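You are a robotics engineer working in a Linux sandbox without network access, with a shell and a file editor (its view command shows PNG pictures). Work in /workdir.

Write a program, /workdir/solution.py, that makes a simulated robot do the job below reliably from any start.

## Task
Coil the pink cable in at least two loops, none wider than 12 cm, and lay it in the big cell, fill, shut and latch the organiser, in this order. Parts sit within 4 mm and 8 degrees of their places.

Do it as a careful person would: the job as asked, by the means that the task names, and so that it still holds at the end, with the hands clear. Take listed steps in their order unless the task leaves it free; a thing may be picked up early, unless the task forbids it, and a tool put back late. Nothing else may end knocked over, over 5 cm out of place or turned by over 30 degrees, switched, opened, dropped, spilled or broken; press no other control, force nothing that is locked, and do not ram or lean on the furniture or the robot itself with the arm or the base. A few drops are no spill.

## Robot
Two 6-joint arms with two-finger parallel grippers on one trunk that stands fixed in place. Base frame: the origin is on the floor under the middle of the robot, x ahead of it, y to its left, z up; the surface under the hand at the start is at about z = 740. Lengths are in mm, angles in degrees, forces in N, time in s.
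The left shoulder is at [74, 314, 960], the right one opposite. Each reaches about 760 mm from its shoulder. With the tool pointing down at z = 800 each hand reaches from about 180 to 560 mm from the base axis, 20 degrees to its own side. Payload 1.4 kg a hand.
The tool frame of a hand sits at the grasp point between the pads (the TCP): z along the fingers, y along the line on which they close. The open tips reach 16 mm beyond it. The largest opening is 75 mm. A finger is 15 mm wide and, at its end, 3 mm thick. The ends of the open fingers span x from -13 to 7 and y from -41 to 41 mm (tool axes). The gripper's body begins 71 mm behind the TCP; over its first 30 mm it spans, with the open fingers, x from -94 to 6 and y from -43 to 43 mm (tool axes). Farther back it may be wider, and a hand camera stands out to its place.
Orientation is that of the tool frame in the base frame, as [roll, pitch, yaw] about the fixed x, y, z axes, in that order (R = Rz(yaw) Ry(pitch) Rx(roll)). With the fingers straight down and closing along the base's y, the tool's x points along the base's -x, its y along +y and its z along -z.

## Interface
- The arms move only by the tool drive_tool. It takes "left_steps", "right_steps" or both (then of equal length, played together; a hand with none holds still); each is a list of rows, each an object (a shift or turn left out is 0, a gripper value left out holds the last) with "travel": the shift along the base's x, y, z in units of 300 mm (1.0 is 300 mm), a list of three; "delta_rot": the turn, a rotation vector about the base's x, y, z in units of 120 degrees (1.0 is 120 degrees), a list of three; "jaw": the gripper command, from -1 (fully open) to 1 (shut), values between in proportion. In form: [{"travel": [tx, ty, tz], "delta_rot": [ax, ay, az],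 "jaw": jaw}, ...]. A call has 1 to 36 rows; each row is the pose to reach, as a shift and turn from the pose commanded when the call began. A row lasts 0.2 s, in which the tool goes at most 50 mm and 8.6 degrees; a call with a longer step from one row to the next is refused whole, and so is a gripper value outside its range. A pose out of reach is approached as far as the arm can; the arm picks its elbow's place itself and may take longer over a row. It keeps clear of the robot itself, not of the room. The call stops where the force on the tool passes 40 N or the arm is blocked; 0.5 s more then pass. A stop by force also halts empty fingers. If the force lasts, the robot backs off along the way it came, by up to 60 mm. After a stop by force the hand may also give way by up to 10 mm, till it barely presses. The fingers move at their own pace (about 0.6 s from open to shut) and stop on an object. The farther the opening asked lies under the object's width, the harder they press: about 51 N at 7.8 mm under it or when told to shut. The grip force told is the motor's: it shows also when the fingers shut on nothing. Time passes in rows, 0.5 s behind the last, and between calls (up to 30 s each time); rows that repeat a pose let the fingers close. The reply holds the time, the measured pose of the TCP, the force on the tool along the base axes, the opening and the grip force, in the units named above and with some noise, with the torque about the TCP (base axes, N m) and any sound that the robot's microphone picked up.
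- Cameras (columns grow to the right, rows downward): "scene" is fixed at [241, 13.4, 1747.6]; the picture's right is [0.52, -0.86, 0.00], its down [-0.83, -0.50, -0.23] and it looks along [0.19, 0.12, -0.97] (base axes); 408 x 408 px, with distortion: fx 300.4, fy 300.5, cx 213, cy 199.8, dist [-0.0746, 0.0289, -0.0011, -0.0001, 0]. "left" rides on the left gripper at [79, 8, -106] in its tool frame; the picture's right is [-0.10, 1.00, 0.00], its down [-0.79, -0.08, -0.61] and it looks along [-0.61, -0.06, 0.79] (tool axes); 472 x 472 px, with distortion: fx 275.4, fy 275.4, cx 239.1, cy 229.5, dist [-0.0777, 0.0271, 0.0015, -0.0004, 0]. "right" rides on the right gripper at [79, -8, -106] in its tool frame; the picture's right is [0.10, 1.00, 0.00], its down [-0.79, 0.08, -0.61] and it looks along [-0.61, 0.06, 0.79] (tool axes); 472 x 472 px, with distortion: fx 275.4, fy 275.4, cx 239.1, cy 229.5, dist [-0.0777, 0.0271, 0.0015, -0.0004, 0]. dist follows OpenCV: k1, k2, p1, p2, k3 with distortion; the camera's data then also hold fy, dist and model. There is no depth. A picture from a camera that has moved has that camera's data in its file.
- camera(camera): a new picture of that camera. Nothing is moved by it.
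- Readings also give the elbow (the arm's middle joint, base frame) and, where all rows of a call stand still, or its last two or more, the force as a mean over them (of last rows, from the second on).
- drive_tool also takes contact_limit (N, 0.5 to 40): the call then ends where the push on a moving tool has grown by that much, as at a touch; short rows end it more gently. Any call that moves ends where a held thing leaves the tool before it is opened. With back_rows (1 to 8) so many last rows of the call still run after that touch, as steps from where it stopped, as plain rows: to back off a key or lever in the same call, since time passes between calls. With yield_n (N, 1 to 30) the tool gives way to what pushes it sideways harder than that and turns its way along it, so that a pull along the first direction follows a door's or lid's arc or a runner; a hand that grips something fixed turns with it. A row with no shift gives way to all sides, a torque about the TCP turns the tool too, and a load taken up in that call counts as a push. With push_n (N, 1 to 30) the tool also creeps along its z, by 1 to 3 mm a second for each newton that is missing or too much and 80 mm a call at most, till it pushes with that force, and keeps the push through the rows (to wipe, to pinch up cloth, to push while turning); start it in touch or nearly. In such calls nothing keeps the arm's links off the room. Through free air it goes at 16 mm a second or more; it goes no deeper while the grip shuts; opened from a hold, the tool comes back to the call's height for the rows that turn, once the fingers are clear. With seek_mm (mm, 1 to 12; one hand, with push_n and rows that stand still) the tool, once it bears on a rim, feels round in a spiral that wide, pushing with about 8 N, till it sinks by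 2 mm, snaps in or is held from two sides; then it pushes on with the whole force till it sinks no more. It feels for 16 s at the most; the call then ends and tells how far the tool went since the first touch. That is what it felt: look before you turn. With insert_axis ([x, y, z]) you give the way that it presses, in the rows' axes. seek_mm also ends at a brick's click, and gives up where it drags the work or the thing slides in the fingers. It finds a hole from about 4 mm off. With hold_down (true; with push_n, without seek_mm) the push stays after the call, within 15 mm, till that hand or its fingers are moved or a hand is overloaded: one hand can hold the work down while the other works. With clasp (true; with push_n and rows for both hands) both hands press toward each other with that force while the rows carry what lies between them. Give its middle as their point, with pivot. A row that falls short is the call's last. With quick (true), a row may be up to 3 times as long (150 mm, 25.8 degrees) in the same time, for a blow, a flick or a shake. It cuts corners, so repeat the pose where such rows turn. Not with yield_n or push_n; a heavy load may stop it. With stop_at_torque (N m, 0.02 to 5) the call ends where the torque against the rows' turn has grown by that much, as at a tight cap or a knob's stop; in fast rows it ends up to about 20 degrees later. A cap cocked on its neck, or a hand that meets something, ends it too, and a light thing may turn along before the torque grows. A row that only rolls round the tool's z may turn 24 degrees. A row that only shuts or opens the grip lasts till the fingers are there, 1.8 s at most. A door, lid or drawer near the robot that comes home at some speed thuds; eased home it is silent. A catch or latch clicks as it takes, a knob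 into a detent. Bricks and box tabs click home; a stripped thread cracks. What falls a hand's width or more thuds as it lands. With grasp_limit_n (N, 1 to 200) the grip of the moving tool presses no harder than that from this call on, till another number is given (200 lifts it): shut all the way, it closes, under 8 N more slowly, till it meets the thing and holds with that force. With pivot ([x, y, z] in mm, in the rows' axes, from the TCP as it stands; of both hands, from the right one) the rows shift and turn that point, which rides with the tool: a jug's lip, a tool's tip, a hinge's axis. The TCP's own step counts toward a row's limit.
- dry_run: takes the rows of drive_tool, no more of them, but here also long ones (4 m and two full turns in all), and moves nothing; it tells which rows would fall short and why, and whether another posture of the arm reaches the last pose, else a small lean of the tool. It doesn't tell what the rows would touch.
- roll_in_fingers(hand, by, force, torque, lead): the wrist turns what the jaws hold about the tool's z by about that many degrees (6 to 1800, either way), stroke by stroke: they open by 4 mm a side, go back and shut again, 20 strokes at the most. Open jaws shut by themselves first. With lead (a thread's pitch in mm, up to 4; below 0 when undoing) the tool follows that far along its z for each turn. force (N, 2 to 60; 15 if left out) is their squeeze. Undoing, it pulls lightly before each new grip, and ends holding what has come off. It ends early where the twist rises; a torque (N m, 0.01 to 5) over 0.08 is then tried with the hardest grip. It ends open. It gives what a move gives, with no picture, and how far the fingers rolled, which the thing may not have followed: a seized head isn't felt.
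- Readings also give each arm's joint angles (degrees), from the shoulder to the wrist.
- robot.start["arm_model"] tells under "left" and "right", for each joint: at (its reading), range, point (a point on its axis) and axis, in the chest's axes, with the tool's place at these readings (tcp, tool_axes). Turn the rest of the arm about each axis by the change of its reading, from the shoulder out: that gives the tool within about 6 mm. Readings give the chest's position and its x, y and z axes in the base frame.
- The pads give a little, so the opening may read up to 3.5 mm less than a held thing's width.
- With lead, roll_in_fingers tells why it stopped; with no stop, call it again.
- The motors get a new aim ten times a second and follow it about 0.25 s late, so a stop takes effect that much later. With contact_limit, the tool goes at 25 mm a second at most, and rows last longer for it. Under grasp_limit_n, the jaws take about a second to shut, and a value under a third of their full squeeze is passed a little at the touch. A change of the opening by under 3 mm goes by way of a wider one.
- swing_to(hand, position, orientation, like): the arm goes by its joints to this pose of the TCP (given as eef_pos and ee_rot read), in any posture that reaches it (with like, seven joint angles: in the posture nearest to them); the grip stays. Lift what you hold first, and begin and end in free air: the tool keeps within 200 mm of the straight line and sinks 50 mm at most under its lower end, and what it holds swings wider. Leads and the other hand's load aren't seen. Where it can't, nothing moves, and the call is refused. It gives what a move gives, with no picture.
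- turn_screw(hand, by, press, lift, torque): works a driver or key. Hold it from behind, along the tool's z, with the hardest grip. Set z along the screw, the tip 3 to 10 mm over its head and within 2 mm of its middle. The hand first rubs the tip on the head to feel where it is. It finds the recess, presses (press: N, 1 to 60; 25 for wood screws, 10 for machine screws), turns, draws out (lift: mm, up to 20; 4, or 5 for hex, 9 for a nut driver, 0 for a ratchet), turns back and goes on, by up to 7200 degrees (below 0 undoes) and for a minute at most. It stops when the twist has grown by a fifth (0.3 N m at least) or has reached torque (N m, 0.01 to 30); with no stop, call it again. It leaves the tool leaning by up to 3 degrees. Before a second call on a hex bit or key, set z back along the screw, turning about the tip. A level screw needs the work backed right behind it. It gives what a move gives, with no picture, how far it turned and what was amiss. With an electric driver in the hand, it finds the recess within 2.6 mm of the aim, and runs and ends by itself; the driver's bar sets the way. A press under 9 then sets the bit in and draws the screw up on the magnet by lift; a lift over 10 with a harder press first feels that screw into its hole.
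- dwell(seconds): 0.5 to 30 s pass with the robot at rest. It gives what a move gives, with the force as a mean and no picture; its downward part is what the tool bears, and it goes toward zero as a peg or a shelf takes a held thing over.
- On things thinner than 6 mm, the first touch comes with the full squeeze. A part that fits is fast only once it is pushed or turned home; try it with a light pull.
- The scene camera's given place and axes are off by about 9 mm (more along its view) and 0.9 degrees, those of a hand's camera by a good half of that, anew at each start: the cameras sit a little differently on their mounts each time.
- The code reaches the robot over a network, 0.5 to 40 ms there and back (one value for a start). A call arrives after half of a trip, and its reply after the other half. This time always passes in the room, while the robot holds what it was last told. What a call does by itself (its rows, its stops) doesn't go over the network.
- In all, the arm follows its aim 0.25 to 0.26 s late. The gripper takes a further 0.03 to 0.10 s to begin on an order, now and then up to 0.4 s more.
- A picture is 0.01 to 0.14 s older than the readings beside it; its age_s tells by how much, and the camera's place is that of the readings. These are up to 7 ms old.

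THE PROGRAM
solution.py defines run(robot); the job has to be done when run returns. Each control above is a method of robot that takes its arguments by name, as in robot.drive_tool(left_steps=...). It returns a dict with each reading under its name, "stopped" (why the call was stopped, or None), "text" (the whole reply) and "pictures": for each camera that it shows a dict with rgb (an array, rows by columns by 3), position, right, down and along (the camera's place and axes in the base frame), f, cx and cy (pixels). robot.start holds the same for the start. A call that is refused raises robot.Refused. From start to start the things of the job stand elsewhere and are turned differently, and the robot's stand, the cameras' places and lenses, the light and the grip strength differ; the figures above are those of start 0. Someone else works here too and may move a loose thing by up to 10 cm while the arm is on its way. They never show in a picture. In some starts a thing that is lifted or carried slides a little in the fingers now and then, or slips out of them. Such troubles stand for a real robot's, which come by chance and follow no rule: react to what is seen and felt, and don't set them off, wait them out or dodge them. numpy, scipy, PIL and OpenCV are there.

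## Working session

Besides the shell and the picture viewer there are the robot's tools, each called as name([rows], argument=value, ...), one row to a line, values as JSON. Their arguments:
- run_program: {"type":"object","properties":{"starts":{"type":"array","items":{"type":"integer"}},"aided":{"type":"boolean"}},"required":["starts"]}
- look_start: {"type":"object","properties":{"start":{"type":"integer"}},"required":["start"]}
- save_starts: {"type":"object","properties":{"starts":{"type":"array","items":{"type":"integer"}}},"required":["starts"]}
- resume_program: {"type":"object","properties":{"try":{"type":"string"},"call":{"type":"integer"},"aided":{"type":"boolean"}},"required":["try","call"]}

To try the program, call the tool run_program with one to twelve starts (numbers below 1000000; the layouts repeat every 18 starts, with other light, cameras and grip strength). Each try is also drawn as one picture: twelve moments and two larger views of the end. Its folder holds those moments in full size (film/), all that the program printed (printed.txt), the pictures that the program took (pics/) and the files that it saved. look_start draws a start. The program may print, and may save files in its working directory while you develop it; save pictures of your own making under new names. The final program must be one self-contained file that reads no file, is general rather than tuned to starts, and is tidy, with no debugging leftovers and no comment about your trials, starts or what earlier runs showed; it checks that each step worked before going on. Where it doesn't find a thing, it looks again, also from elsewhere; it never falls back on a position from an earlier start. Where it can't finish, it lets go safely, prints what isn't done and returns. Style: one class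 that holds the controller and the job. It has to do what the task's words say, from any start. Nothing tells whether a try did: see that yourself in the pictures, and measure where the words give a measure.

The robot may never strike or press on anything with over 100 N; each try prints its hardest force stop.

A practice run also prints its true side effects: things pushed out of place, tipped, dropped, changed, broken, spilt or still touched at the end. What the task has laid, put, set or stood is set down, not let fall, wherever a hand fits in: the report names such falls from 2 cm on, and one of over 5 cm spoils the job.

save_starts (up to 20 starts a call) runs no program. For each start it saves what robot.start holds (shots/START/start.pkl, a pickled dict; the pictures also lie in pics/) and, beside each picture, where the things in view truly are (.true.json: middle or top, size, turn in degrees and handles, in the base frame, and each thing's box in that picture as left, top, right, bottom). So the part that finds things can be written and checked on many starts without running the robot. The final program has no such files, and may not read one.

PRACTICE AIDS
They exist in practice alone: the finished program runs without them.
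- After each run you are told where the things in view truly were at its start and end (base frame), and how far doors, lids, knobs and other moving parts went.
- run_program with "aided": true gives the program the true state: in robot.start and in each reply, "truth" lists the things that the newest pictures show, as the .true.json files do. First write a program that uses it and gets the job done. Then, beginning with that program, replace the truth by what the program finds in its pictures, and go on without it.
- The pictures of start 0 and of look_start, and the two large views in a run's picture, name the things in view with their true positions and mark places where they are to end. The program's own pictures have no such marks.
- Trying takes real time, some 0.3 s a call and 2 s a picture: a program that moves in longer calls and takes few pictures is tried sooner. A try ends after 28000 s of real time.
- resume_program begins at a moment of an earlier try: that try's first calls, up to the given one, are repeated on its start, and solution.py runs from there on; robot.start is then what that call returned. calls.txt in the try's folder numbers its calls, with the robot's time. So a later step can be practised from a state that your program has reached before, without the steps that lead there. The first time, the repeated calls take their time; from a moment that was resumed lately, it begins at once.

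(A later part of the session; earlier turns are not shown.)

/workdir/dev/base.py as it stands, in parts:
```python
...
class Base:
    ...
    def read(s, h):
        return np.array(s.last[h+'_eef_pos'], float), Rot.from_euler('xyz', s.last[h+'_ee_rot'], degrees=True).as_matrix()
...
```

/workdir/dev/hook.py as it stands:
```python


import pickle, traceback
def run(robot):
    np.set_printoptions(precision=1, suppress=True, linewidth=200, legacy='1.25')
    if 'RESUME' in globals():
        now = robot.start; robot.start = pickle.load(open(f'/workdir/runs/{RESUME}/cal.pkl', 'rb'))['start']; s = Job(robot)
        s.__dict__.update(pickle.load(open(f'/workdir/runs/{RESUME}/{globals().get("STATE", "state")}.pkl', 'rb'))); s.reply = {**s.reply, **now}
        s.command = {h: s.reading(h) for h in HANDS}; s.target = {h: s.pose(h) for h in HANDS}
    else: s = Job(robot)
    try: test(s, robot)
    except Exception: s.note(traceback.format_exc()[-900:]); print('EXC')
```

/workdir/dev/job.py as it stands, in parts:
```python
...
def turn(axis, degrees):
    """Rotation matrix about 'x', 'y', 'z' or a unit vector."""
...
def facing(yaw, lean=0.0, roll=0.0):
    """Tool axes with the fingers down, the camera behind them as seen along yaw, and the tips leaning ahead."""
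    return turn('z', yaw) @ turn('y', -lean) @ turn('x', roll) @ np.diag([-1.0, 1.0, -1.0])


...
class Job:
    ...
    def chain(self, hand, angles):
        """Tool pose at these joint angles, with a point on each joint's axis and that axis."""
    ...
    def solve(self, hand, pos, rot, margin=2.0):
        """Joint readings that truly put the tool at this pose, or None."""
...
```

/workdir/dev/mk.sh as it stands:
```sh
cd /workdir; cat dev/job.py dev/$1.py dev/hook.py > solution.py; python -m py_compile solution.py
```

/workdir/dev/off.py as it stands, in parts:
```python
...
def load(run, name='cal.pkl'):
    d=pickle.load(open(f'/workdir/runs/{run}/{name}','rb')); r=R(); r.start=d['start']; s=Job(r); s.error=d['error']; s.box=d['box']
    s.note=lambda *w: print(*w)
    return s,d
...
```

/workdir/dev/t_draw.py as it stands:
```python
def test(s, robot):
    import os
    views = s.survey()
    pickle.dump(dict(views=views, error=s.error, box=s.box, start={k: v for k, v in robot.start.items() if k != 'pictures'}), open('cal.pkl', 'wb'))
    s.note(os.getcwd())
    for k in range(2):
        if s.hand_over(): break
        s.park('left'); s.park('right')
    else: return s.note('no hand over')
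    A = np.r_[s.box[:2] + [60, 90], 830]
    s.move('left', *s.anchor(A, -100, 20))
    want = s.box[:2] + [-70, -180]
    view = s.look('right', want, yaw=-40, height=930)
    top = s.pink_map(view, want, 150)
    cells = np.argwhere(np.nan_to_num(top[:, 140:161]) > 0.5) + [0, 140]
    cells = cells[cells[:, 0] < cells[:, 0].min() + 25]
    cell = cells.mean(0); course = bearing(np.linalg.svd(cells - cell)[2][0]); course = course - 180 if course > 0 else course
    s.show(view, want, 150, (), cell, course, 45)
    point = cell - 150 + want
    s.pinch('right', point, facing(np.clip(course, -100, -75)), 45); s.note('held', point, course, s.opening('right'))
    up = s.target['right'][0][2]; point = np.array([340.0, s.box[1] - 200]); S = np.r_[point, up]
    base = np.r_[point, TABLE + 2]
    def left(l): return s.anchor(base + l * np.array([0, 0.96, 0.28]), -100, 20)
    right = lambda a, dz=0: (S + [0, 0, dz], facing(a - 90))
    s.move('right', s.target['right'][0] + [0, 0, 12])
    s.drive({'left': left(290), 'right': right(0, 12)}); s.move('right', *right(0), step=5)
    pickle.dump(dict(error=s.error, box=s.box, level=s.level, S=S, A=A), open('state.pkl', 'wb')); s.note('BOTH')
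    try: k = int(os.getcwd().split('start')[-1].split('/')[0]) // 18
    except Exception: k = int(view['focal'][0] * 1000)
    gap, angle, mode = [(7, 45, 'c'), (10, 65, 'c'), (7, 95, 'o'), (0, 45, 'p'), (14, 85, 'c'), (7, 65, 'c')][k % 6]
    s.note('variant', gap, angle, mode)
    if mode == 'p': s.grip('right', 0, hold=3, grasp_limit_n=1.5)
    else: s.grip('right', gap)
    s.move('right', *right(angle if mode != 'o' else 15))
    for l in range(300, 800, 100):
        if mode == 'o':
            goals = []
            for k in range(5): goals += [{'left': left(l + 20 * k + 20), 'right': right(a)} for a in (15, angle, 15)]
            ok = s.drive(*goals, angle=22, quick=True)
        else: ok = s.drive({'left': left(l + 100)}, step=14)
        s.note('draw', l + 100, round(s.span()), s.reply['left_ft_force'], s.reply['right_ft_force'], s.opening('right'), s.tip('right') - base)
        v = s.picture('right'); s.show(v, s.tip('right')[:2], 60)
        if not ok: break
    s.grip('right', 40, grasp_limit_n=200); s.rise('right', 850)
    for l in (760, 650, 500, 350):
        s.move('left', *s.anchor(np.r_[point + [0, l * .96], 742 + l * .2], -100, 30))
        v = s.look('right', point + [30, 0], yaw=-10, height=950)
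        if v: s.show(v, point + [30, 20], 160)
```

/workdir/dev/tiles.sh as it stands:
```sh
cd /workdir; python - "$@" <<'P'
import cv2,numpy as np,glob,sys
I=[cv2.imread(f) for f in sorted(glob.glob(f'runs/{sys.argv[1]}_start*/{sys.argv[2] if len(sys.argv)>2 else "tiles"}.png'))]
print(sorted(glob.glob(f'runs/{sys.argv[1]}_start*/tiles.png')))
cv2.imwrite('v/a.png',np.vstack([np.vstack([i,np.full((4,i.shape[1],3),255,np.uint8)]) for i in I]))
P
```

run_program(starts=[13,31,49,67,85,103], aided=true)

```text
start 13: the program ran to its end; ended at 78 s after 60 calls; force stops 0; side effects: guest lead a is still touched; picture: runs/024_start13/film.png
truly, at the start (base frame, mm): pink cable middle [277.0, -136.0, 742.0]; big cell top [363.0, 90.0, 742.0], turned -100.0 degrees; guest cable organiser middle [366.0, 123.0, 753.0], turned -100.0 degrees; strapped white cable middle [410.0, 183.0, 752.0], turned -100.0 degrees; strapped white cable middle [439.0, 411.0, 750.0], turned 117.0 degrees; small pink plug middle [364.0, -117.0, 743.0], turned -127.0 degrees; wide pink plug middle [401.0, -70.0, 744.0], turned -127.0 degrees; organiser lid middle [497.0, 101.0, 751.0], turned to 188.4 degrees (shut 0.0, open 200.0)
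truly, at the end (base frame, mm): pink cable middle [308.0, -104.0, 759.0]; big cell top [369.0, 86.0, 742.0], turned -100.0 degrees; guest cable organiser middle [373.0, 119.0, 753.0], turned -100.0 degrees; strapped white cable middle [417.0, 180.0, 752.0], turned -100.0 degrees; strapped white cable middle [439.0, 411.0, 750.0], turned 117.0 degrees; wide pink plug middle [420.0, 186.0, 829.0], turned -13.0 degrees; organiser lid middle [504.0, 97.0, 751.0], turned to 188.4 degrees (shut 0.0, open 200.0); small pink plug middle [364.0, -117.0, 743.0], turned -127.0 degrees; right organiser latch middle [566.0, 29.0, 743.0], turned to 88.0 degrees (shut 0.0, open 110.0); leaflet middle [719.0, 193.0, 873.0], turned -75.0 degrees
truly, parts that move: organiser lid turns from 0 (shut) to 200 (open) degrees: 188.4 at the start, 188.4 to 188.4 on the way, 188.4 at the end; right organiser latch turns from 0 (shut) to 110 (open) degrees: 88 at the start, 88 to 88 on the way, 88 at the end; left organiser latch turns from 0 (shut) to 110 (open) degrees: 88 at the start, 88 to 88 on the way, 88 at the end
EXC

start 31: the program ran to its end; ended at 77 s after 59 calls; force stops 0; side effects: guest lead a is still touched; picture: runs/024_start31/film.png
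truly, at the start (base frame, mm): pink cable middle [277.0, -136.0, 742.0]; big cell top [363.0, 90.0, 742.0], turned -100.0 degrees; guest cable organiser middle [366.0, 123.0, 753.0], turned -100.0 degrees; strapped white cable middle [410.0, 183.0, 752.0], turned -100.0 degrees; strapped white cable middle [439.0, 411.0, 750.0], turned 117.0 degrees; small pink plug middle [364.0, -117.0, 743.0], turned -127.0 degrees; wide pink plug middle [401.0, -70.0, 744.0], turned -127.0 degrees; organiser lid middle [497.0, 101.0, 751.0], turned to 188.4 degrees (shut 0.0, open 200.0); leaflet middle [719.0, 193.0, 873.0], turned -75.0 degrees
truly, at the end (base frame, mm): pink cable middle [308.0, -102.0, 759.0]; big cell top [370.0, 83.0, 742.0], turned -99.0 degrees; guest cable organiser middle [373.0, 116.0, 753.0], turned -99.0 degrees; strapped white cable middle [416.0, 178.0, 752.0], turned -99.0 degrees; strapped white cable middle [439.0, 411.0, 750.0], turned 117.0 degrees; wide pink plug middle [422.0, 186.0, 830.0], turned -12.0 degrees; organiser lid middle [504.0, 96.0, 751.0], turned to 188.4 degrees (shut 0.0, open 200.0); small pink plug middle [364.0, -117.0, 743.0], turned -127.0 degrees; right organiser latch middle [567.0, 29.0, 743.0], turned to 88.0 degrees (shut 0.0, open 110.0); leaflet middle [719.0, 193.0, 873.0], turned -75.0 degrees
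truly, parts that move: organiser lid turns from 0 (shut) to 200 (open) degrees: 188.4 at the start, 188.4 to 188.4 on the way, 188.4 at the end; right organiser latch turns from 0 (shut) to 110 (open) degrees: 88 at the start, 88 to 88 on the way, 88 at the end; left organiser latch turns from 0 (shut) to 110 (open) degrees: 88 at the start, 88 to 88 on the way, 88 at the end
EXC

start 49: the program ran to its end; ended at 75 s after 58 calls; force stops 0; side effects: guest lead a is still touched; picture: runs/024_start49/film.png
truly, at the start (base frame, mm): pink cable middle [277.0, -136.0, 742.0]; big cell top [363.0, 90.0, 742.0], turned -100.0 degrees; guest cable organiser middle [366.0, 123.0, 753.0], turned -100.0 degrees; strapped white cable middle [410.0, 183.0, 752.0], turned -100.0 degrees; strapped white cable middle [439.0, 411.0, 750.0], turned 117.0 degrees; small pink plug middle [364.0, -117.0, 743.0], turned -127.0 degrees; wide pink plug middle [401.0, -70.0, 744.0], turned -127.0 degrees; organiser lid middle [497.0, 101.0, 751.0], turned to 188.4 degrees (shut 0.0, open 200.0)
truly, at the end (base frame, mm): pink cable middle [307.0, -104.0, 759.0]; big cell top [370.0, 85.0, 742.0], turned -99.0 degrees; guest cable organiser middle [373.0, 118.0, 753.0], turned -99.0 degrees; strapped white cable middle [416.0, 179.0, 752.0], turned -99.0 degrees; strapped white cable middle [439.0, 411.0, 750.0], turned 117.0 degrees; wide pink plug middle [420.0, 182.0, 833.0], turned -13.0 degrees; organiser lid middle [504.0, 97.0, 751.0], turned to 188.4 degrees (shut 0.0, open 200.0); small pink plug middle [364.0, -117.0, 743.0], turned -127.0 degrees; right organiser latch middle [567.0, 30.0, 743.0], turned to 88.0 degrees (shut 0.0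, open 110.0); leaflet middle [719.0, 193.0, 873.0], turned -75.0 degrees
truly, parts that move: organiser lid turns from 0 (shut) to 200 (open) degrees: 188.4 at the start, 188.4 to 188.4 on the way, 188.4 at the end; right organiser latch turns from 0 (shut) to 110 (open) degrees: 88 at the start, 88 to 88 on the way, 88 at the end; left organiser latch turns from 0 (shut) to 110 (open) degrees: 88 at the start, 88 to 88 on the way, 88 at the end
EXC

start 67: the program ran to its end; ended at 73 s after 57 calls; force stops 0; side effects: guest lead a is still touched; picture: runs/024_start67/film.png
truly, at the start (base frame, mm): pink cable middle [277.0, -136.0, 742.0]; big cell top [362.0, 90.0, 742.0], turned -100.0 degrees; guest cable organiser middle [366.0, 123.0, 753.0], turned -100.0 degrees; strapped white cable middle [410.0, 183.0, 752.0], turned -100.0 degrees; strapped white cable middle [439.0, 412.0, 750.0], turned 117.0 degrees; small pink plug middle [364.0, -117.0, 743.0], turned -127.0 degrees; wide pink plug middle [401.0, -70.0, 744.0], turned -127.0 degrees; organiser lid middle [497.0, 101.0, 751.0], turned to 188.4 degrees (shut 0.0, open 200.0)
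truly, at the end (base frame, mm): pink cable middle [306.0, -102.0, 759.0]; big cell top [370.0, 84.0, 742.0], turned -99.0 degrees; guest cable organiser middle [373.0, 117.0, 753.0], turned -99.0 degrees; strapped white cable middle [417.0, 178.0, 752.0], turned -99.0 degrees; strapped white cable middle [439.0, 412.0, 750.0], turned 117.0 degrees; wide pink plug middle [420.0, 185.0, 831.0], turned -13.0 degrees; organiser lid middle [504.0, 96.0, 751.0], turned to 188.4 degrees (shut 0.0, open 200.0); small pink plug middle [364.0, -117.0, 743.0], turned -127.0 degrees; right organiser latch middle [567.0, 29.0, 743.0], turned to 88.0 degrees (shut 0.0, open 110.0); leaflet middle [719.0, 193.0, 873.0], turned -75.0 degrees
truly, parts that move: organiser lid turns from 0 (shut) to 200 (open) degrees: 188.4 at the start, 188.4 to 188.4 on the way, 188.4 at the end; right organiser latch turns from 0 (shut) to 110 (open) degrees: 88 at the start, 88 to 88 on the way, 88 at the end; left organiser latch turns from 0 (shut) to 110 (open) degrees: 88 at the start, 88 to 88 on the way, 88 at the end
EXC

start 85: the program ran to its end; ended at 74 s after 57 calls; force stops 0; side effects: guest lead a is still touched; picture: runs/024_start85/film.png
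truly, at the start (base frame, mm): pink cable middle [277.0, -136.0, 742.0]; big cell top [363.0, 90.0, 742.0], turned -100.0 degrees; guest cable organiser middle [366.0, 123.0, 753.0], turned -100.0 degrees; strapped white cable middle [410.0, 183.0, 752.0], turned -100.0 degrees; strapped white cable middle [439.0, 411.0, 750.0], turned 117.0 degrees; small pink plug middle [364.0, -117.0, 743.0], turned -127.0 degrees; wide pink plug middle [401.0, -70.0, 744.0], turned -127.0 degrees; organiser lid middle [497.0, 101.0, 751.0], turned to 188.4 degrees (shut 0.0, open 200.0)
truly, at the end (base frame, mm): pink cable middle [308.0, -105.0, 758.0]; big cell top [366.0, 87.0, 742.0], turned -99.0 degrees; guest cable organiser middle [370.0, 120.0, 753.0], turned -99.0 degrees; strapped white cable middle [413.0, 181.0, 752.0], turned -100.0 degrees; strapped white cable middle [439.0, 411.0, 750.0], turned 117.0 degrees; wide pink plug middle [422.0, 184.0, 829.0], turned -14.0 degrees; organiser lid middle [500.0, 98.0, 751.0], turned to 188.4 degrees (shut 0.0, open 200.0); small pink plug middle [364.0, -117.0, 743.0], turned -127.0 degrees; right organiser latch middle [563.0, 31.0, 743.0], turned to 88.0 degrees (shut 0.0, open 110.0); leaflet middle [719.0, 193.0, 873.0], turned -75.0 degrees
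truly, parts that move: organiser lid turns from 0 (shut) to 200 (open) degrees: 188.4 at the start, 188.4 to 188.4 on the way, 188.4 at the end; left organiser latch turns from 0 (shut) to 110 (open) degrees: 88 at the start, 88 to 88 on the way, 88 at the end; right organiser latch turns from 0 (shut) to 110 (open) degrees: 88 at the start, 88 to 88 on the way, 88 at the end
EXC

start 103: the program ran to its end; ended at 71 s after 57 calls; force stops 0; side effects: guest lead a is still touched; picture: runs/024_start103/film.png
truly, at the start (base frame, mm): pink cable middle [277.0, -136.0, 742.0]; big cell top [363.0, 90.0, 742.0], turned -100.0 degrees; guest cable organiser middle [366.0, 123.0, 753.0], turned -100.0 degrees; strapped white cable middle [410.0, 183.0, 752.0], turned -100.0 degrees; strapped white cable middle [439.0, 411.0, 750.0], turned 117.0 degrees; small pink plug middle [364.0, -117.0, 743.0], turned -127.0 degrees; wide pink plug middle [401.0, -70.0, 744.0], turned -127.0 degrees; organiser lid middle [497.0, 101.0, 751.0], turned to 188.4 degrees (shut 0.0, open 200.0)
truly, at the end (base frame, mm): pink cable middle [308.0, -105.0, 758.0]; big cell top [369.0, 86.0, 742.0], turned -100.0 degrees; guest cable organiser middle [373.0, 119.0, 753.0], turned -100.0 degrees; strapped white cable middle [416.0, 179.0, 752.0], turned -100.0 degrees; strapped white cable middle [439.0, 411.0, 750.0], turned 117.0 degrees; wide pink plug middle [436.0, 174.0, 830.0], turned -20.0 degrees; organiser lid middle [503.0, 97.0, 751.0], turned to 188.4 degrees (shut 0.0, open 200.0); small pink plug middle [364.0, -117.0, 743.0], turned -127.0 degrees; right organiser latch middle [566.0, 29.0, 743.0], turned to 88.0 degrees (shut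 0.0, open 110.0); leaflet middle [719.0, 193.0, 873.0], turned -75.0 degrees
truly, parts that move: organiser lid turns from 0 (shut) to 200 (open) degrees: 188.4 at the start, 188.4 to 188.4 on the way, 188.4 at the end; left organiser latch turns from 0 (shut) to 110 (open) degrees: 88 at the start, 88 to 88 on the way, 88 at the end; right organiser latch turns from 0 (shut) to 110 (open) degrees: 88 at the start, 88 to 88 on the way, 88 at the end
EXC
```

```bash
cd /workdir; for d in runs/024*; do echo == $d; grep -v "plug\|pinch\|box\|BOTH\|held 1[45]" $d/log.txt | cut -c1-150 | grep -v "^ *File\|^    \|Traceback"; done; sh dev/tiles.sh 024
```

```text
== runs/024_start103
33.9 /workdir/runs/024_start103
71.4 .py", line 672, in test
<run_path>.Job.Failed: the right hand cannot reach [272. -45. 802.]

== runs/024_start13
37.3 /workdir/runs/024_start13
77.7 .py", line 672, in test
<run_path>.Job.Failed: the right hand cannot reach [236. -91. 799.]

== runs/024_start31
37.8 /workdir/runs/024_start31
76.9 .py", line 672, in test
<run_path>.Job.Failed: the right hand cannot reach [237. -92. 800.]

== runs/024_start49
33.9 /workdir/runs/024_start49
74.5 .py", line 672, in test
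<run_path>.Job.Failed: the right hand cannot reach [232. -92. 798.]

== runs/024_start67
33.6 /workdir/runs/024_start67
73.1 .py", line 672, in test
<run_path>.Job.Failed: the right hand cannot reach [234. -89. 800.]

== runs/024_start85
34.2 /workdir/runs/024_start85
73.6 .py", line 672, in test
<run_path>.Job.Failed: the right hand cannot reach [236. -92. 799.]

['runs/024_start103/tiles.png', 'runs/024_start13/tiles.png', 'runs/024_start31/tiles.png', 'runs/024_start49/tiles.png', 'runs/024_start67/tiles.png', 'runs/024_start85/tiles.png']
```

View /workdir/v/a.png

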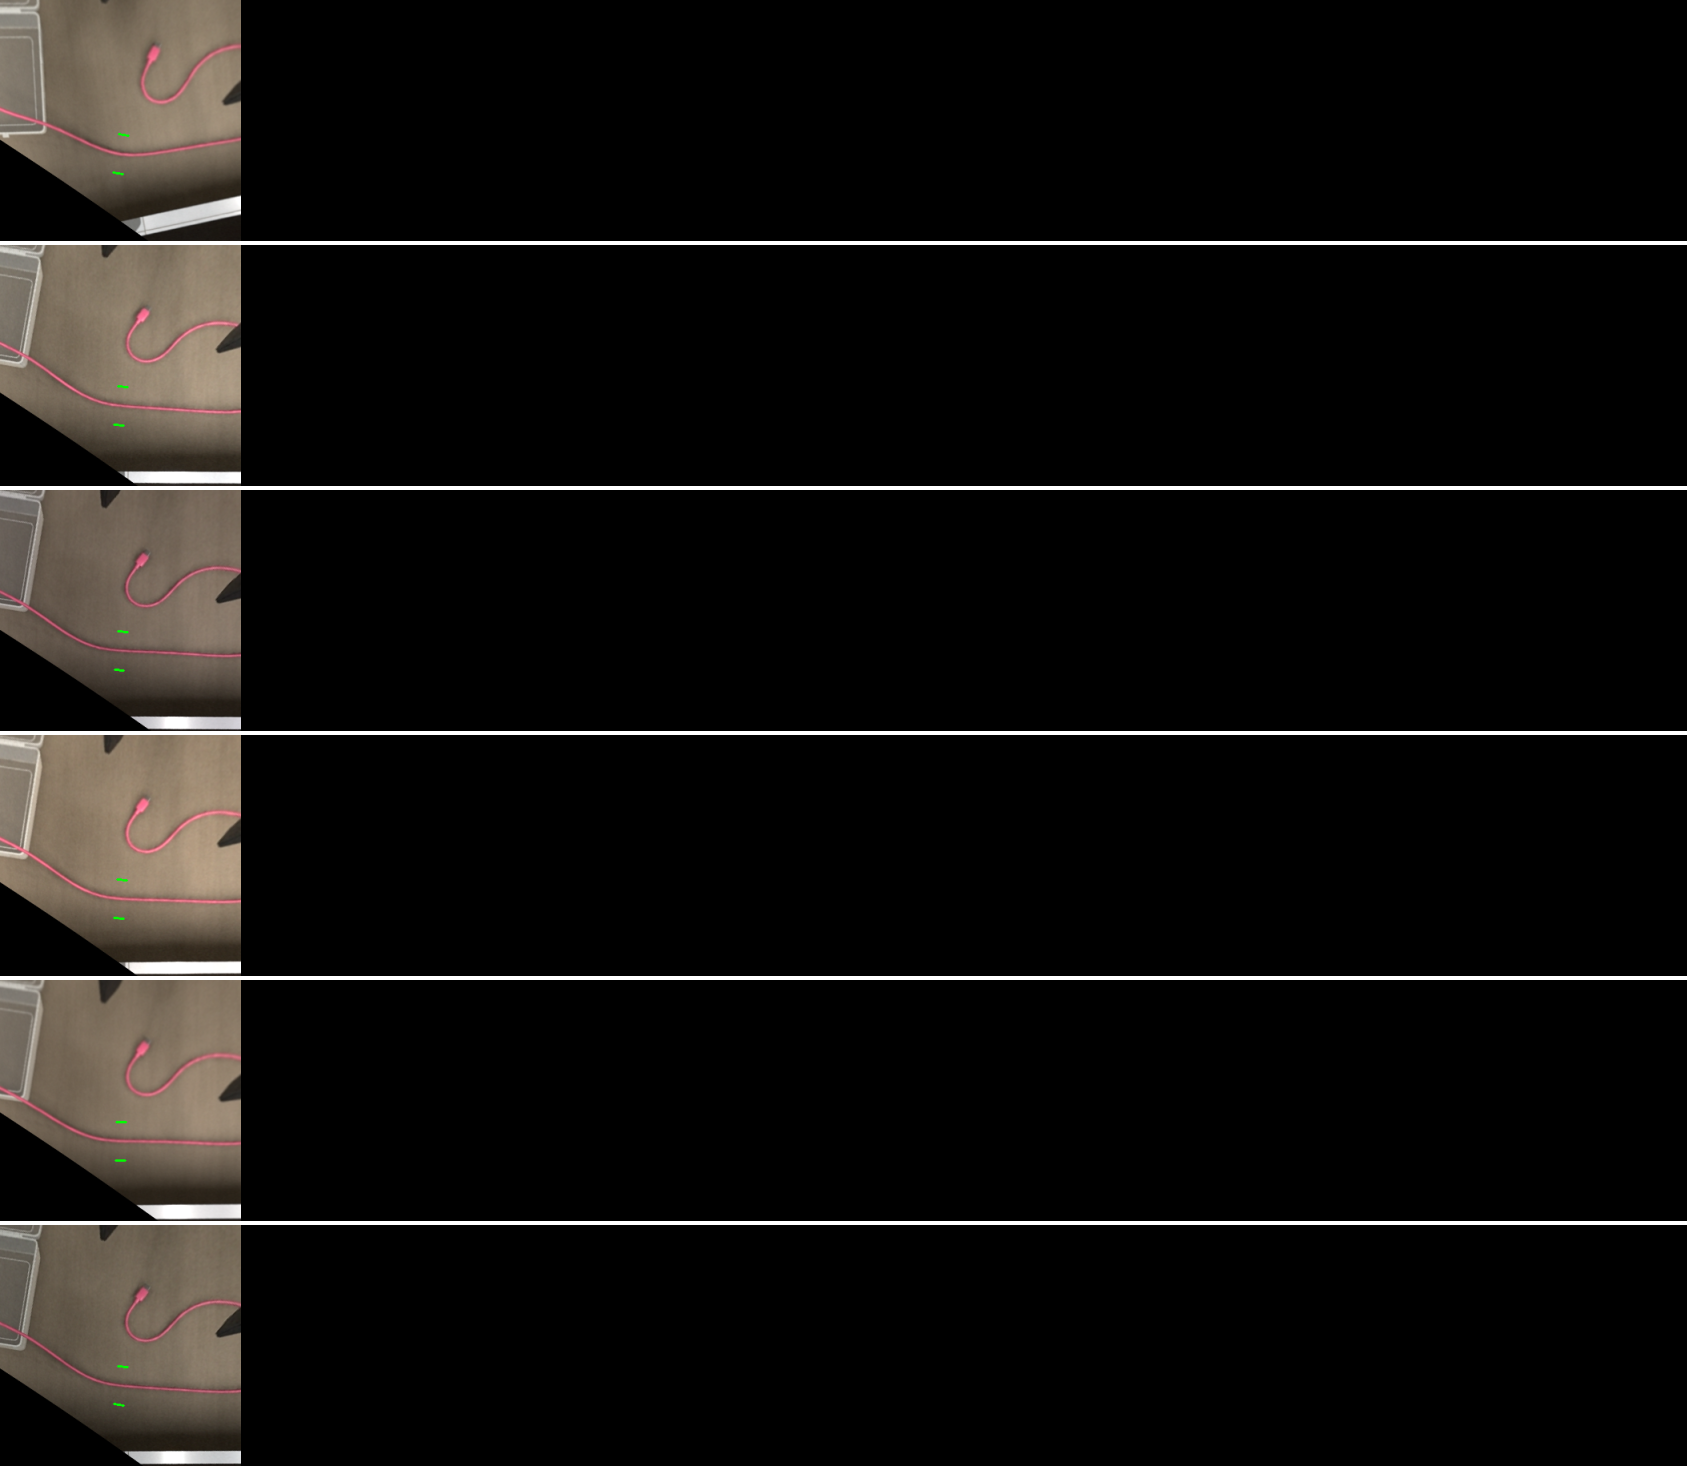

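```bash
cd /workdir
python - <<'P'
s=open('dev/t_draw.py').read()
s=s.replace("want = s.box[:2] + [-70, -180]","want = s.box[:2] + [-70, -300]").replace("A = np.r_[s.box[:2] + [60, 90], 830]","A = np.r_[s.box[:2] + [40, 0], 830]")
s=s.replace("np.clip(course, -100, -75)","np.clip(course, -82, -70)").replace("point = np.array([340.0, s.box[1] - 200])","point = np.array([340.0, -250])")
s=s.replace("left(290)","left(360)").replace("range(300, 800, 100)","range(380, 780, 100)").replace("(760, 650, 500, 350)","(740, 600, 400)")
s=s.replace("[(7, 45, 'c'), (10, 65, 'c'), (7, 95, 'o'), (0, 45, 'p'), (14, 85, 'c'), (7, 65, 'c')][k % 6]","[(7, 50, 'c'), (11, 75, 'c'), (7, 95, 'o'), (0, 45, 'p')][k % 4]")
open('dev/t_draw.py','w').write(s)
P
sh dev/mk.sh t_draw
```

```text
(no output)
```

run_program(starts=[13,31,49,67], aided=true)

```text
start 13: the program ran to its end; ended at 106 s after 87 calls; force stops 0; side effects: guest lead a is still touched; picture: runs/025_start13/film.png
truly, at the start (base frame, mm): pink cable middle [277.0, -136.0, 742.0]; big cell top [363.0, 90.0, 742.0], turned -100.0 degrees; guest cable organiser middle [366.0, 123.0, 753.0], turned -100.0 degrees; strapped white cable middle [410.0, 183.0, 752.0], turned -100.0 degrees; strapped white cable middle [439.0, 411.0, 750.0], turned 117.0 degrees; small pink plug middle [364.0, -117.0, 743.0], turned -127.0 degrees; wide pink plug middle [401.0, -70.0, 744.0], turned -127.0 degrees; organiser lid middle [497.0, 101.0, 751.0], turned to 188.4 degrees (shut 0.0, open 200.0)
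truly, at the end (base frame, mm): pink cable middle [294.0, 86.0, 755.0]; big cell top [367.0, 85.0, 742.0], turned -99.0 degrees; guest cable organiser middle [371.0, 119.0, 753.0], turned -99.0 degrees; strapped white cable middle [414.0, 180.0, 752.0], turned -99.0 degrees; strapped white cable middle [439.0, 411.0, 750.0], turned 117.0 degrees; wide pink plug middle [345.0, 147.0, 822.0], turned -13.0 degrees; organiser lid middle [501.0, 98.0, 751.0], turned to 188.4 degrees (shut 0.0, open 200.0); small pink plug middle [423.0, -46.0, 743.0], turned 166.0 degrees; right organiser latch middle [565.0, 31.0, 743.0], turned to 88.0 degrees (shut 0.0, open 110.0); leaflet middle [719.0, 193.0, 873.0], turned -75.0 degrees
truly, parts that move: organiser lid turns from 0 (shut) to 200 (open) degrees: 188.4 at the start, 188.4 to 188.4 on the way, 188.4 at the end; right organiser latch turns from 0 (shut) to 110 (open) degrees: 88 at the start, 88 to 88 on the way, 88 at the end; left organiser latch turns from 0 (shut) to 110 (open) degrees: 88 at the start, 88 to 88 on the way, 88 at the end

start 31: the program ran to its end; ended at 107 s after 87 calls; force stops 0; side effects: guest lead a is still touched; picture: runs/025_start31/film.png
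truly, at the start (base frame, mm): pink cable middle [277.0, -136.0, 742.0]; big cell top [363.0, 90.0, 742.0], turned -100.0 degrees; guest cable organiser middle [366.0, 123.0, 753.0], turned -100.0 degrees; strapped white cable middle [410.0, 183.0, 752.0], turned -100.0 degrees; strapped white cable middle [439.0, 411.0, 750.0], turned 117.0 degrees; small pink plug middle [364.0, -117.0, 743.0], turned -127.0 degrees; wide pink plug middle [401.0, -70.0, 744.0], turned -127.0 degrees; organiser lid middle [497.0, 101.0, 751.0], turned to 188.4 degrees (shut 0.0, open 200.0); leaflet middle [719.0, 193.0, 873.0], turned -75.0 degrees
truly, at the end (base frame, mm): pink cable middle [290.0, 77.0, 757.0]; big cell top [368.0, 85.0, 742.0], turned -99.0 degrees; guest cable organiser middle [372.0, 118.0, 753.0], turned -99.0 degrees; strapped white cable middle [415.0, 179.0, 752.0], turned -99.0 degrees; strapped white cable middle [439.0, 411.0, 750.0], turned 117.0 degrees; wide pink plug middle [345.0, 145.0, 824.0], turned -14.0 degrees; organiser lid middle [502.0, 97.0, 751.0], turned to 188.4 degrees (shut 0.0, open 200.0); small pink plug middle [404.0, -105.0, 743.0], turned 140.0 degrees; right organiser latch middle [566.0, 30.0, 743.0], turned to 88.0 degrees (shut 0.0, open 110.0); leaflet middle [719.0, 193.0, 873.0], turned -75.0 degrees
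truly, parts that move: organiser lid turns from 0 (shut) to 200 (open) degrees: 188.4 at the start, 188.4 to 188.4 on the way, 188.4 at the end; right organiser latch turns from 0 (shut) to 110 (open) degrees: 88 at the start, 88 to 88 on the way, 88 at the end; left organiser latch turns from 0 (shut) to 110 (open) degrees: 88 at the start, 88 to 88 on the way, 88 at the end

start 49: the program ran to its end; ended at 138 s after 94 calls; force stops 0; side effects: guest lead a is still touched; picture: runs/025_start49/film.png
truly, at the start (base frame, mm): pink cable middle [277.0, -136.0, 742.0]; big cell top [363.0, 90.0, 742.0], turned -100.0 degrees; guest cable organiser middle [366.0, 123.0, 753.0], turned -100.0 degrees; strapped white cable middle [410.0, 183.0, 752.0], turned -100.0 degrees; strapped white cable middle [439.0, 411.0, 750.0], turned 117.0 degrees; small pink plug middle [364.0, -117.0, 743.0], turned -127.0 degrees; wide pink plug middle [401.0, -70.0, 744.0], turned -127.0 degrees; organiser lid middle [497.0, 101.0, 751.0], turned to 188.4 degrees (shut 0.0, open 200.0)
truly, at the end (base frame, mm): pink cable middle [291.0, 80.0, 757.0]; big cell top [370.0, 83.0, 742.0], turned -99.0 degrees; guest cable organiser middle [374.0, 116.0, 753.0], turned -99.0 degrees; strapped white cable middle [417.0, 177.0, 752.0], turned -99.0 degrees; strapped white cable middle [439.0, 411.0, 750.0], turned 117.0 degrees; wide pink plug middle [343.0, 146.0, 821.0], turned -13.0 degrees; organiser lid middle [504.0, 96.0, 751.0], turned to 188.4 degrees (shut 0.0, open 200.0); small pink plug middle [407.0, -102.0, 743.0], turned 140.0 degrees; leaflet middle [719.0, 193.0, 873.0], turned -75.0 degrees
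truly, parts that move: organiser lid turns from 0 (shut) to 200 (open) degrees: 188.4 at the start, 188.4 to 188.4 on the way, 188.4 at the end; right organiser latch turns from 0 (shut) to 110 (open) degrees: 88 at the start, 88 to 88 on the way, 88 at the end; left organiser latch turns from 0 (shut) to 110 (open) degrees: 88 at the start, 88 to 88 on the way, 88 at the end

start 67: the program ran to its end; ended at 102 s after 85 calls; force stops 0; side effects: guest lead a is still touched; picture: runs/025_start67/film.png
truly, at the start (base frame, mm): pink cable middle [277.0, -136.0, 742.0]; big cell top [362.0, 90.0, 742.0], turned -100.0 degrees; guest cable organiser middle [366.0, 123.0, 753.0], turned -100.0 degrees; strapped white cable middle [410.0, 183.0, 752.0], turned -100.0 degrees; strapped white cable middle [439.0, 412.0, 750.0], turned 117.0 degrees; small pink plug middle [364.0, -117.0, 743.0], turned -127.0 degrees; wide pink plug middle [401.0, -70.0, 744.0], turned -127.0 degrees; organiser lid middle [497.0, 101.0, 751.0], turned to 188.4 degrees (shut 0.0, open 200.0)
truly, at the end (base frame, mm): pink cable middle [290.0, 77.0, 756.0]; big cell top [369.0, 85.0, 742.0], turned -99.0 degrees; guest cable organiser middle [373.0, 118.0, 753.0], turned -99.0 degrees; strapped white cable middle [417.0, 178.0, 752.0], turned -99.0 degrees; strapped white cable middle [439.0, 412.0, 750.0], turned 117.0 degrees; wide pink plug middle [345.0, 147.0, 825.0], turned -11.0 degrees; organiser lid middle [503.0, 97.0, 751.0], turned to 188.4 degrees (shut 0.0, open 200.0); small pink plug middle [400.0, -106.0, 743.0], turned 140.0 degrees; right organiser latch middle [567.0, 30.0, 743.0], turned to 88.0 degrees (shut 0.0, open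 110.0); leaflet middle [719.0, 193.0, 873.0], turned -75.0 degrees
truly, parts that move: organiser lid turns from 0 (shut) to 200 (open) degrees: 188.4 at the start, 188.4 to 188.4 on the way, 188.4 at the end; left organiser latch turns from 0 (shut) to 110 (open) degrees: 88 at the start, 88 to 88 on the way, 88 at the end; right organiser latch turns from 0 (shut) to 110 (open) degrees: 88 at the start, 88 to 88 on the way, 88 at the end
```

```bash
cd /workdir; for d in runs/025*; do echo == $d; grep -v "plug\|pinch\|box\|BOTH\|held 1[45]\|workdir/runs" $d/log.txt | cut -c1-150 | grep -v "^ *File\|^    \|Traceback"; done; sh dev/tiles.sh 025
```

```text
== runs/025_start13
78.3 short: 19 ["right hand out of reach, approached as far as the arm can: row 4 (row 4: the arm would meet the robot's body; short by 18.0 mm and 4.
80.5 short: 10 ["right hand out of reach, approached as far as the arm can: row 3 (row 3: the arm would meet the robot's body; short by 5.0 mm and 0.0
81.3 short: 6 ["right hand out of reach, approached as far as the arm can: row 1 (row 1: the arm would meet the robot's body; short by 7.0 mm and 0.0 
81.3 held [ 196.3 -211.7] -70.8078961839008 1.9
84.5 variant 7 50 c
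89.8 draw 480 477 [1.3, -1.6, 0.2] [-1.4, -0.9, -0.2] 6.8 [-1.3 -0.8  3.4]
92.0 draw 580 577 [0.8, -1.0, 0.0] [-1.4, -0.1, -0.1] 6.8 [-1.3 -0.8  3.4]
94.3 draw 680 678 [-0.7, -0.5, -2.3] [-1.2, -0.1, 0.3] 6.8 [-0.6 -0.7  3.4]
96.5 draw 780 778 [-0.8, -1.1, -2.4] [-0.7, 0.1, 0.9] 6.8 [-0.5 -0.6  3.4]
== runs/025_start31
78.6 short: 19 ["right hand out of reach, approached as far as the arm can: row 4 (row 4: the arm would meet the robot's body; short by 18.0 mm and 4.
79.8 short: 6 ["right hand out of reach, approached as far as the arm can: row 3 (row 3: the arm would meet the robot's body; short by 4.0 mm and 0.0 
80.5 short: 19 ["right hand out of reach, approached as far as the arm can: row 1 (row 1: the arm would meet the robot's body; short by 5.0 mm and 0.0
81.8 short: 15 ["right hand out of reach, approached as far as the arm can: row 1 (row 1: the arm would meet the robot's body; short by 16.0 mm and 0.
81.8 held [ 200.3 -211.8] -71.07173575142947 0.0
85.0 variant 11 75 c
90.8 draw 480 475 [0.7, -2.1, -0.3] [-1.1, 0.3, 0.4] 11.0 [-2.2 -1.2 14.2]
93.0 draw 580 576 [-0.5, 0.6, 0.0] [-1.3, -0.5, 0.0] 11.0 [-2.1 -1.2 14.2]
95.2 draw 680 675 [-1.4, -0.9, -2.3] [-1.1, 0.5, 0.7] 11.0 [-2.  -1.2 14.2]
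97.4 draw 780 775 [-1.5, -1.7, -1.4] [-0.5, -0.6, -0.4] 11.0 [-1.9 -1.2 14.2]
== runs/025_start49
75.9 short: 22 ["right hand out of reach, approached as far as the arm can: row 4 (row 4: the arm would meet the robot's body; short by 21.0 mm and 4.
78.0 short: 9 ["right hand out of reach, approached as far as the arm can: row 2 (row 2: the arm would meet the robot's body; short by 5.0 mm and 0.0 
79.2 short: 6 ["right hand out of reach, approached as far as the arm can: row 1 (row 1: the arm would meet the robot's body; short by 6.0 mm and 0.0 
79.2 held [ 198.7 -210.3] -71.3841398056096 1.4
80.2 short: 5 ["right joints allow a turn about the tool's z of: [10.0, -150.0]", 'stopped in row 1 (right hand): the held thing left the tool; the co
82.7 variant 7 95 o
95.4 draw 480 476 [0.5, -0.3, 0.5] [1.8, 0.1, -0.6] 6.1 [-1.1  1.6  0.4]
106.2 draw 580 576 [0.3, -0.7, -0.3] [0.2, 0.2, -1.1] 6.1 [-2.3  1.3 -0.5]
117.2 draw 680 677 [-0.7, -0.7, -0.9] [2.8, -0.5, -1.5] 6.1 [-1.2  0.9  0.3]
128.0 draw 780 778 [-1.4, -0.5, -0.8] [0.6, -0.6, -0.6] 6.1 [-1.8  0.5 -0.8]
== runs/025_start67
73.7 short: 21 ["right hand out of reach, approached as far as the arm can: row 4 (row 4: the arm would meet the robot's body; short by 18.0 mm and 4.
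75.7 short: 10 ["right hand out of reach, approached as far as the arm can: row 2 (row 2: the arm would meet the robot's body; short by 7.0 mm and 0.0
76.9 short: 6 ["right hand out of reach, approached as far as the arm can: row 1 (row 1: the arm would meet the robot's body; short by 7.0 mm and 0.0 
76.9 held [ 197.3 -210.5] -70.69223545120103 0.0
80.1 variant 0 45 p
85.5 draw 480 475 [1.4, -1.0, 0.5] [-0.8, -0.3, -0.1] 0.0 [ 0.8 -0.8  5.4]
87.7 draw 580 577 [0.7, -0.7, -0.8] [-1.1, -0.5, 0.2] 0.0 [ 0.9 -0.7  5.4]
89.9 draw 680 679 [-2.0, -0.9, -1.6] [-1.3, -1.1, 0.7] 0.0 [ 1.  -0.7  5.4]
92.0 draw 780 777 [-1.4, -1.6, -0.8] [-1.1, -0.9, 0.2] 0.0 [ 1.  -0.7  5.4]
['runs/025_start13/tiles.png', 'runs/025_start31/tiles.png', 'runs/025_start49/tiles.png', 'runs/025_start67/tiles.png']
```

View /workdir/v/a.png

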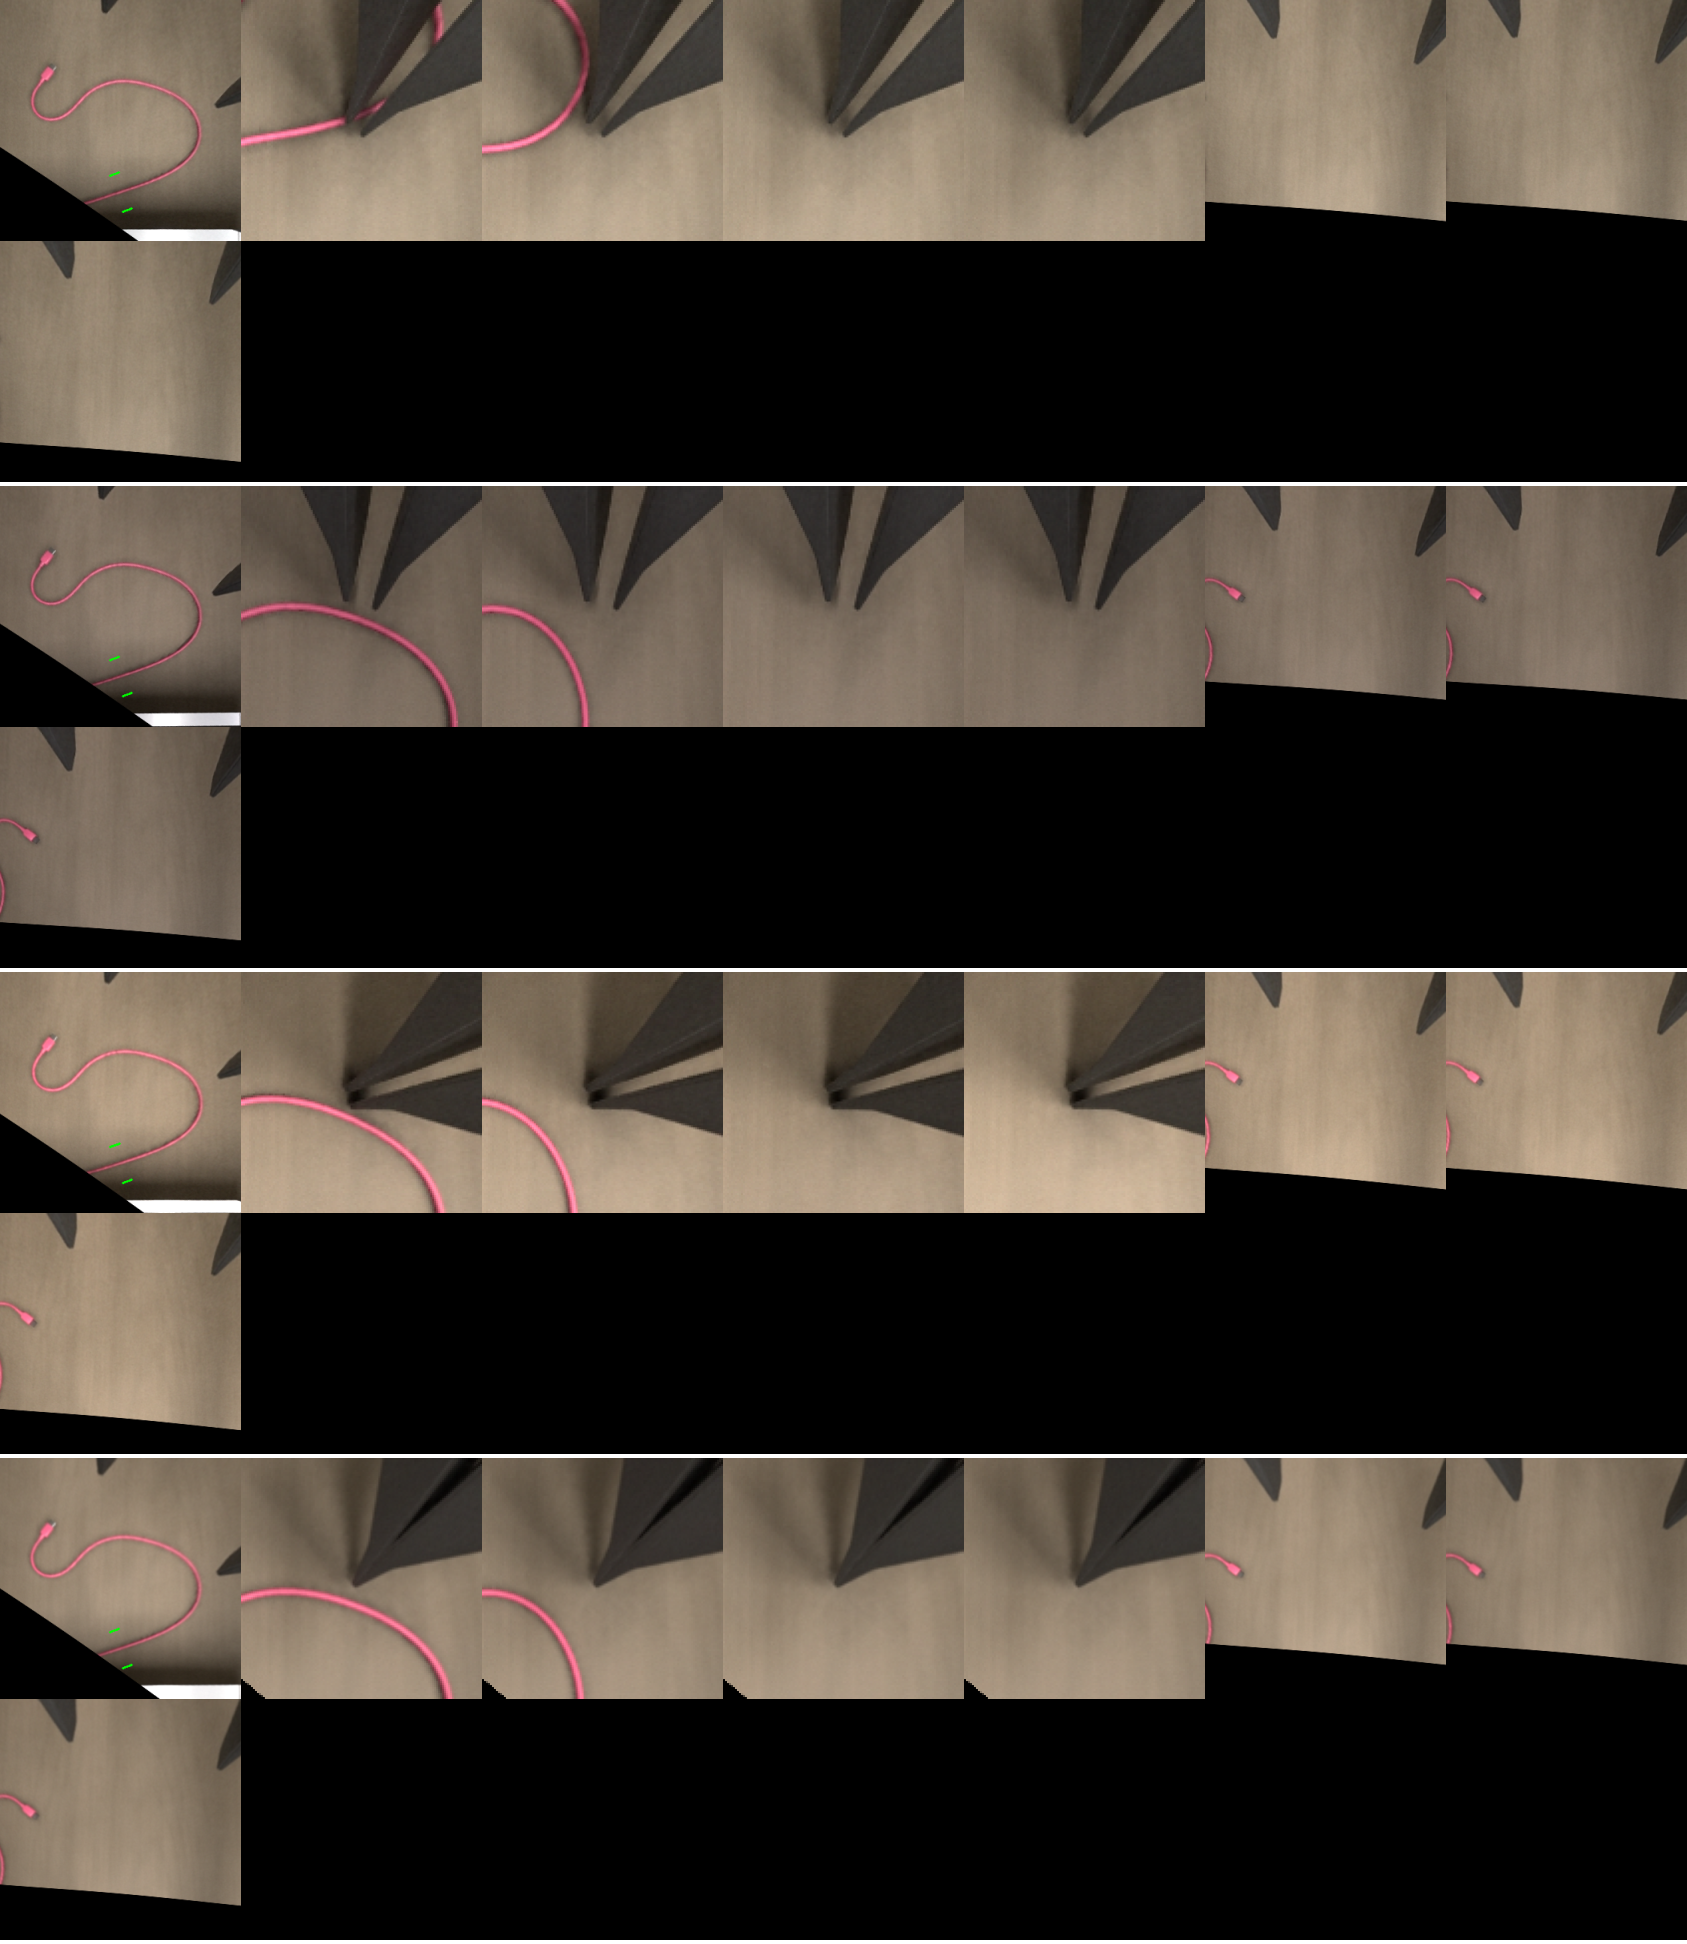

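```bash
cd /workdir
cat > dev/chk.py <<'E'
from off import *
s,d=load('021_start13')
print(s.arm['left']['range'].T, s.arm['right']['range'].T, sep='\n')
def level(yaw,pitch,spin_): return facing(yaw,90+pitch)@turn('z',spin_)
def ik(h,p,r):
    q=s.solve(h,np.array(p,float),r); 
    return None if q is None else (np.round(q), np.round(s.chain(h,q)[2][3]))
for p,r in (((430,-90,1000),turn('y',-45)@facing(-90)),((430,-90,1050),turn('y',-50)@facing(-90)),((400,-350,1000),turn('y',-60)@facing(-90)),((350,-620,950),turn('y',-70)@facing(-90)),((350,-620,950),turn('y',-90)@facing(-90))): print('R',p,ik('right',p,r))
for p,r in (((450,0,930),level(0,10,30)),((450,0,930),level(-15,10,30)),((450,0,980),level(15,10,45)),((450,150,1000),level(15,15,45)),((450,250,1050),level(15,15,45))): print('L',p,ik('left',p,r))
E
cd dev; python chk.py
```

```text
[[-148.  -88.    2.  -88.    2. -118.]
 [ 173.  118.  175.   88.  178.  118.]]
[[-148.  -88.    2.  -88.    2. -118.]
 [ 173.  118.  175.   88.  178.  118.]]
R (430, -90, 1000) (array([ 35.,  -3., 116.,  23., 115., 113.]), array([ 270., -154., 1181.]))
R (430, -90, 1050) (array([ 36.,  -7., 112.,  27., 118., 112.]), array([ 256., -158., 1217.]))
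R (400, -350, 1000) (array([-24., -23., 144.,  -2.,  70.,  75.]), array([ 203., -364., 1129.]))
R (350, -620, 950) (array([-68.,  24., 112.,  -3.,  30.,  45.]), array([ 186., -616., 1067.]))
R (350, -620, 950) (array([-70.,  38., 124., -75.,  21.,  88.]), array([ 169., -596.,  954.]))
L (450, 0, 930) None
L (450, 0, 930) None
L (450, 0, 980) None
L (450, 150, 1000) None
L (450, 250, 1050) None
```

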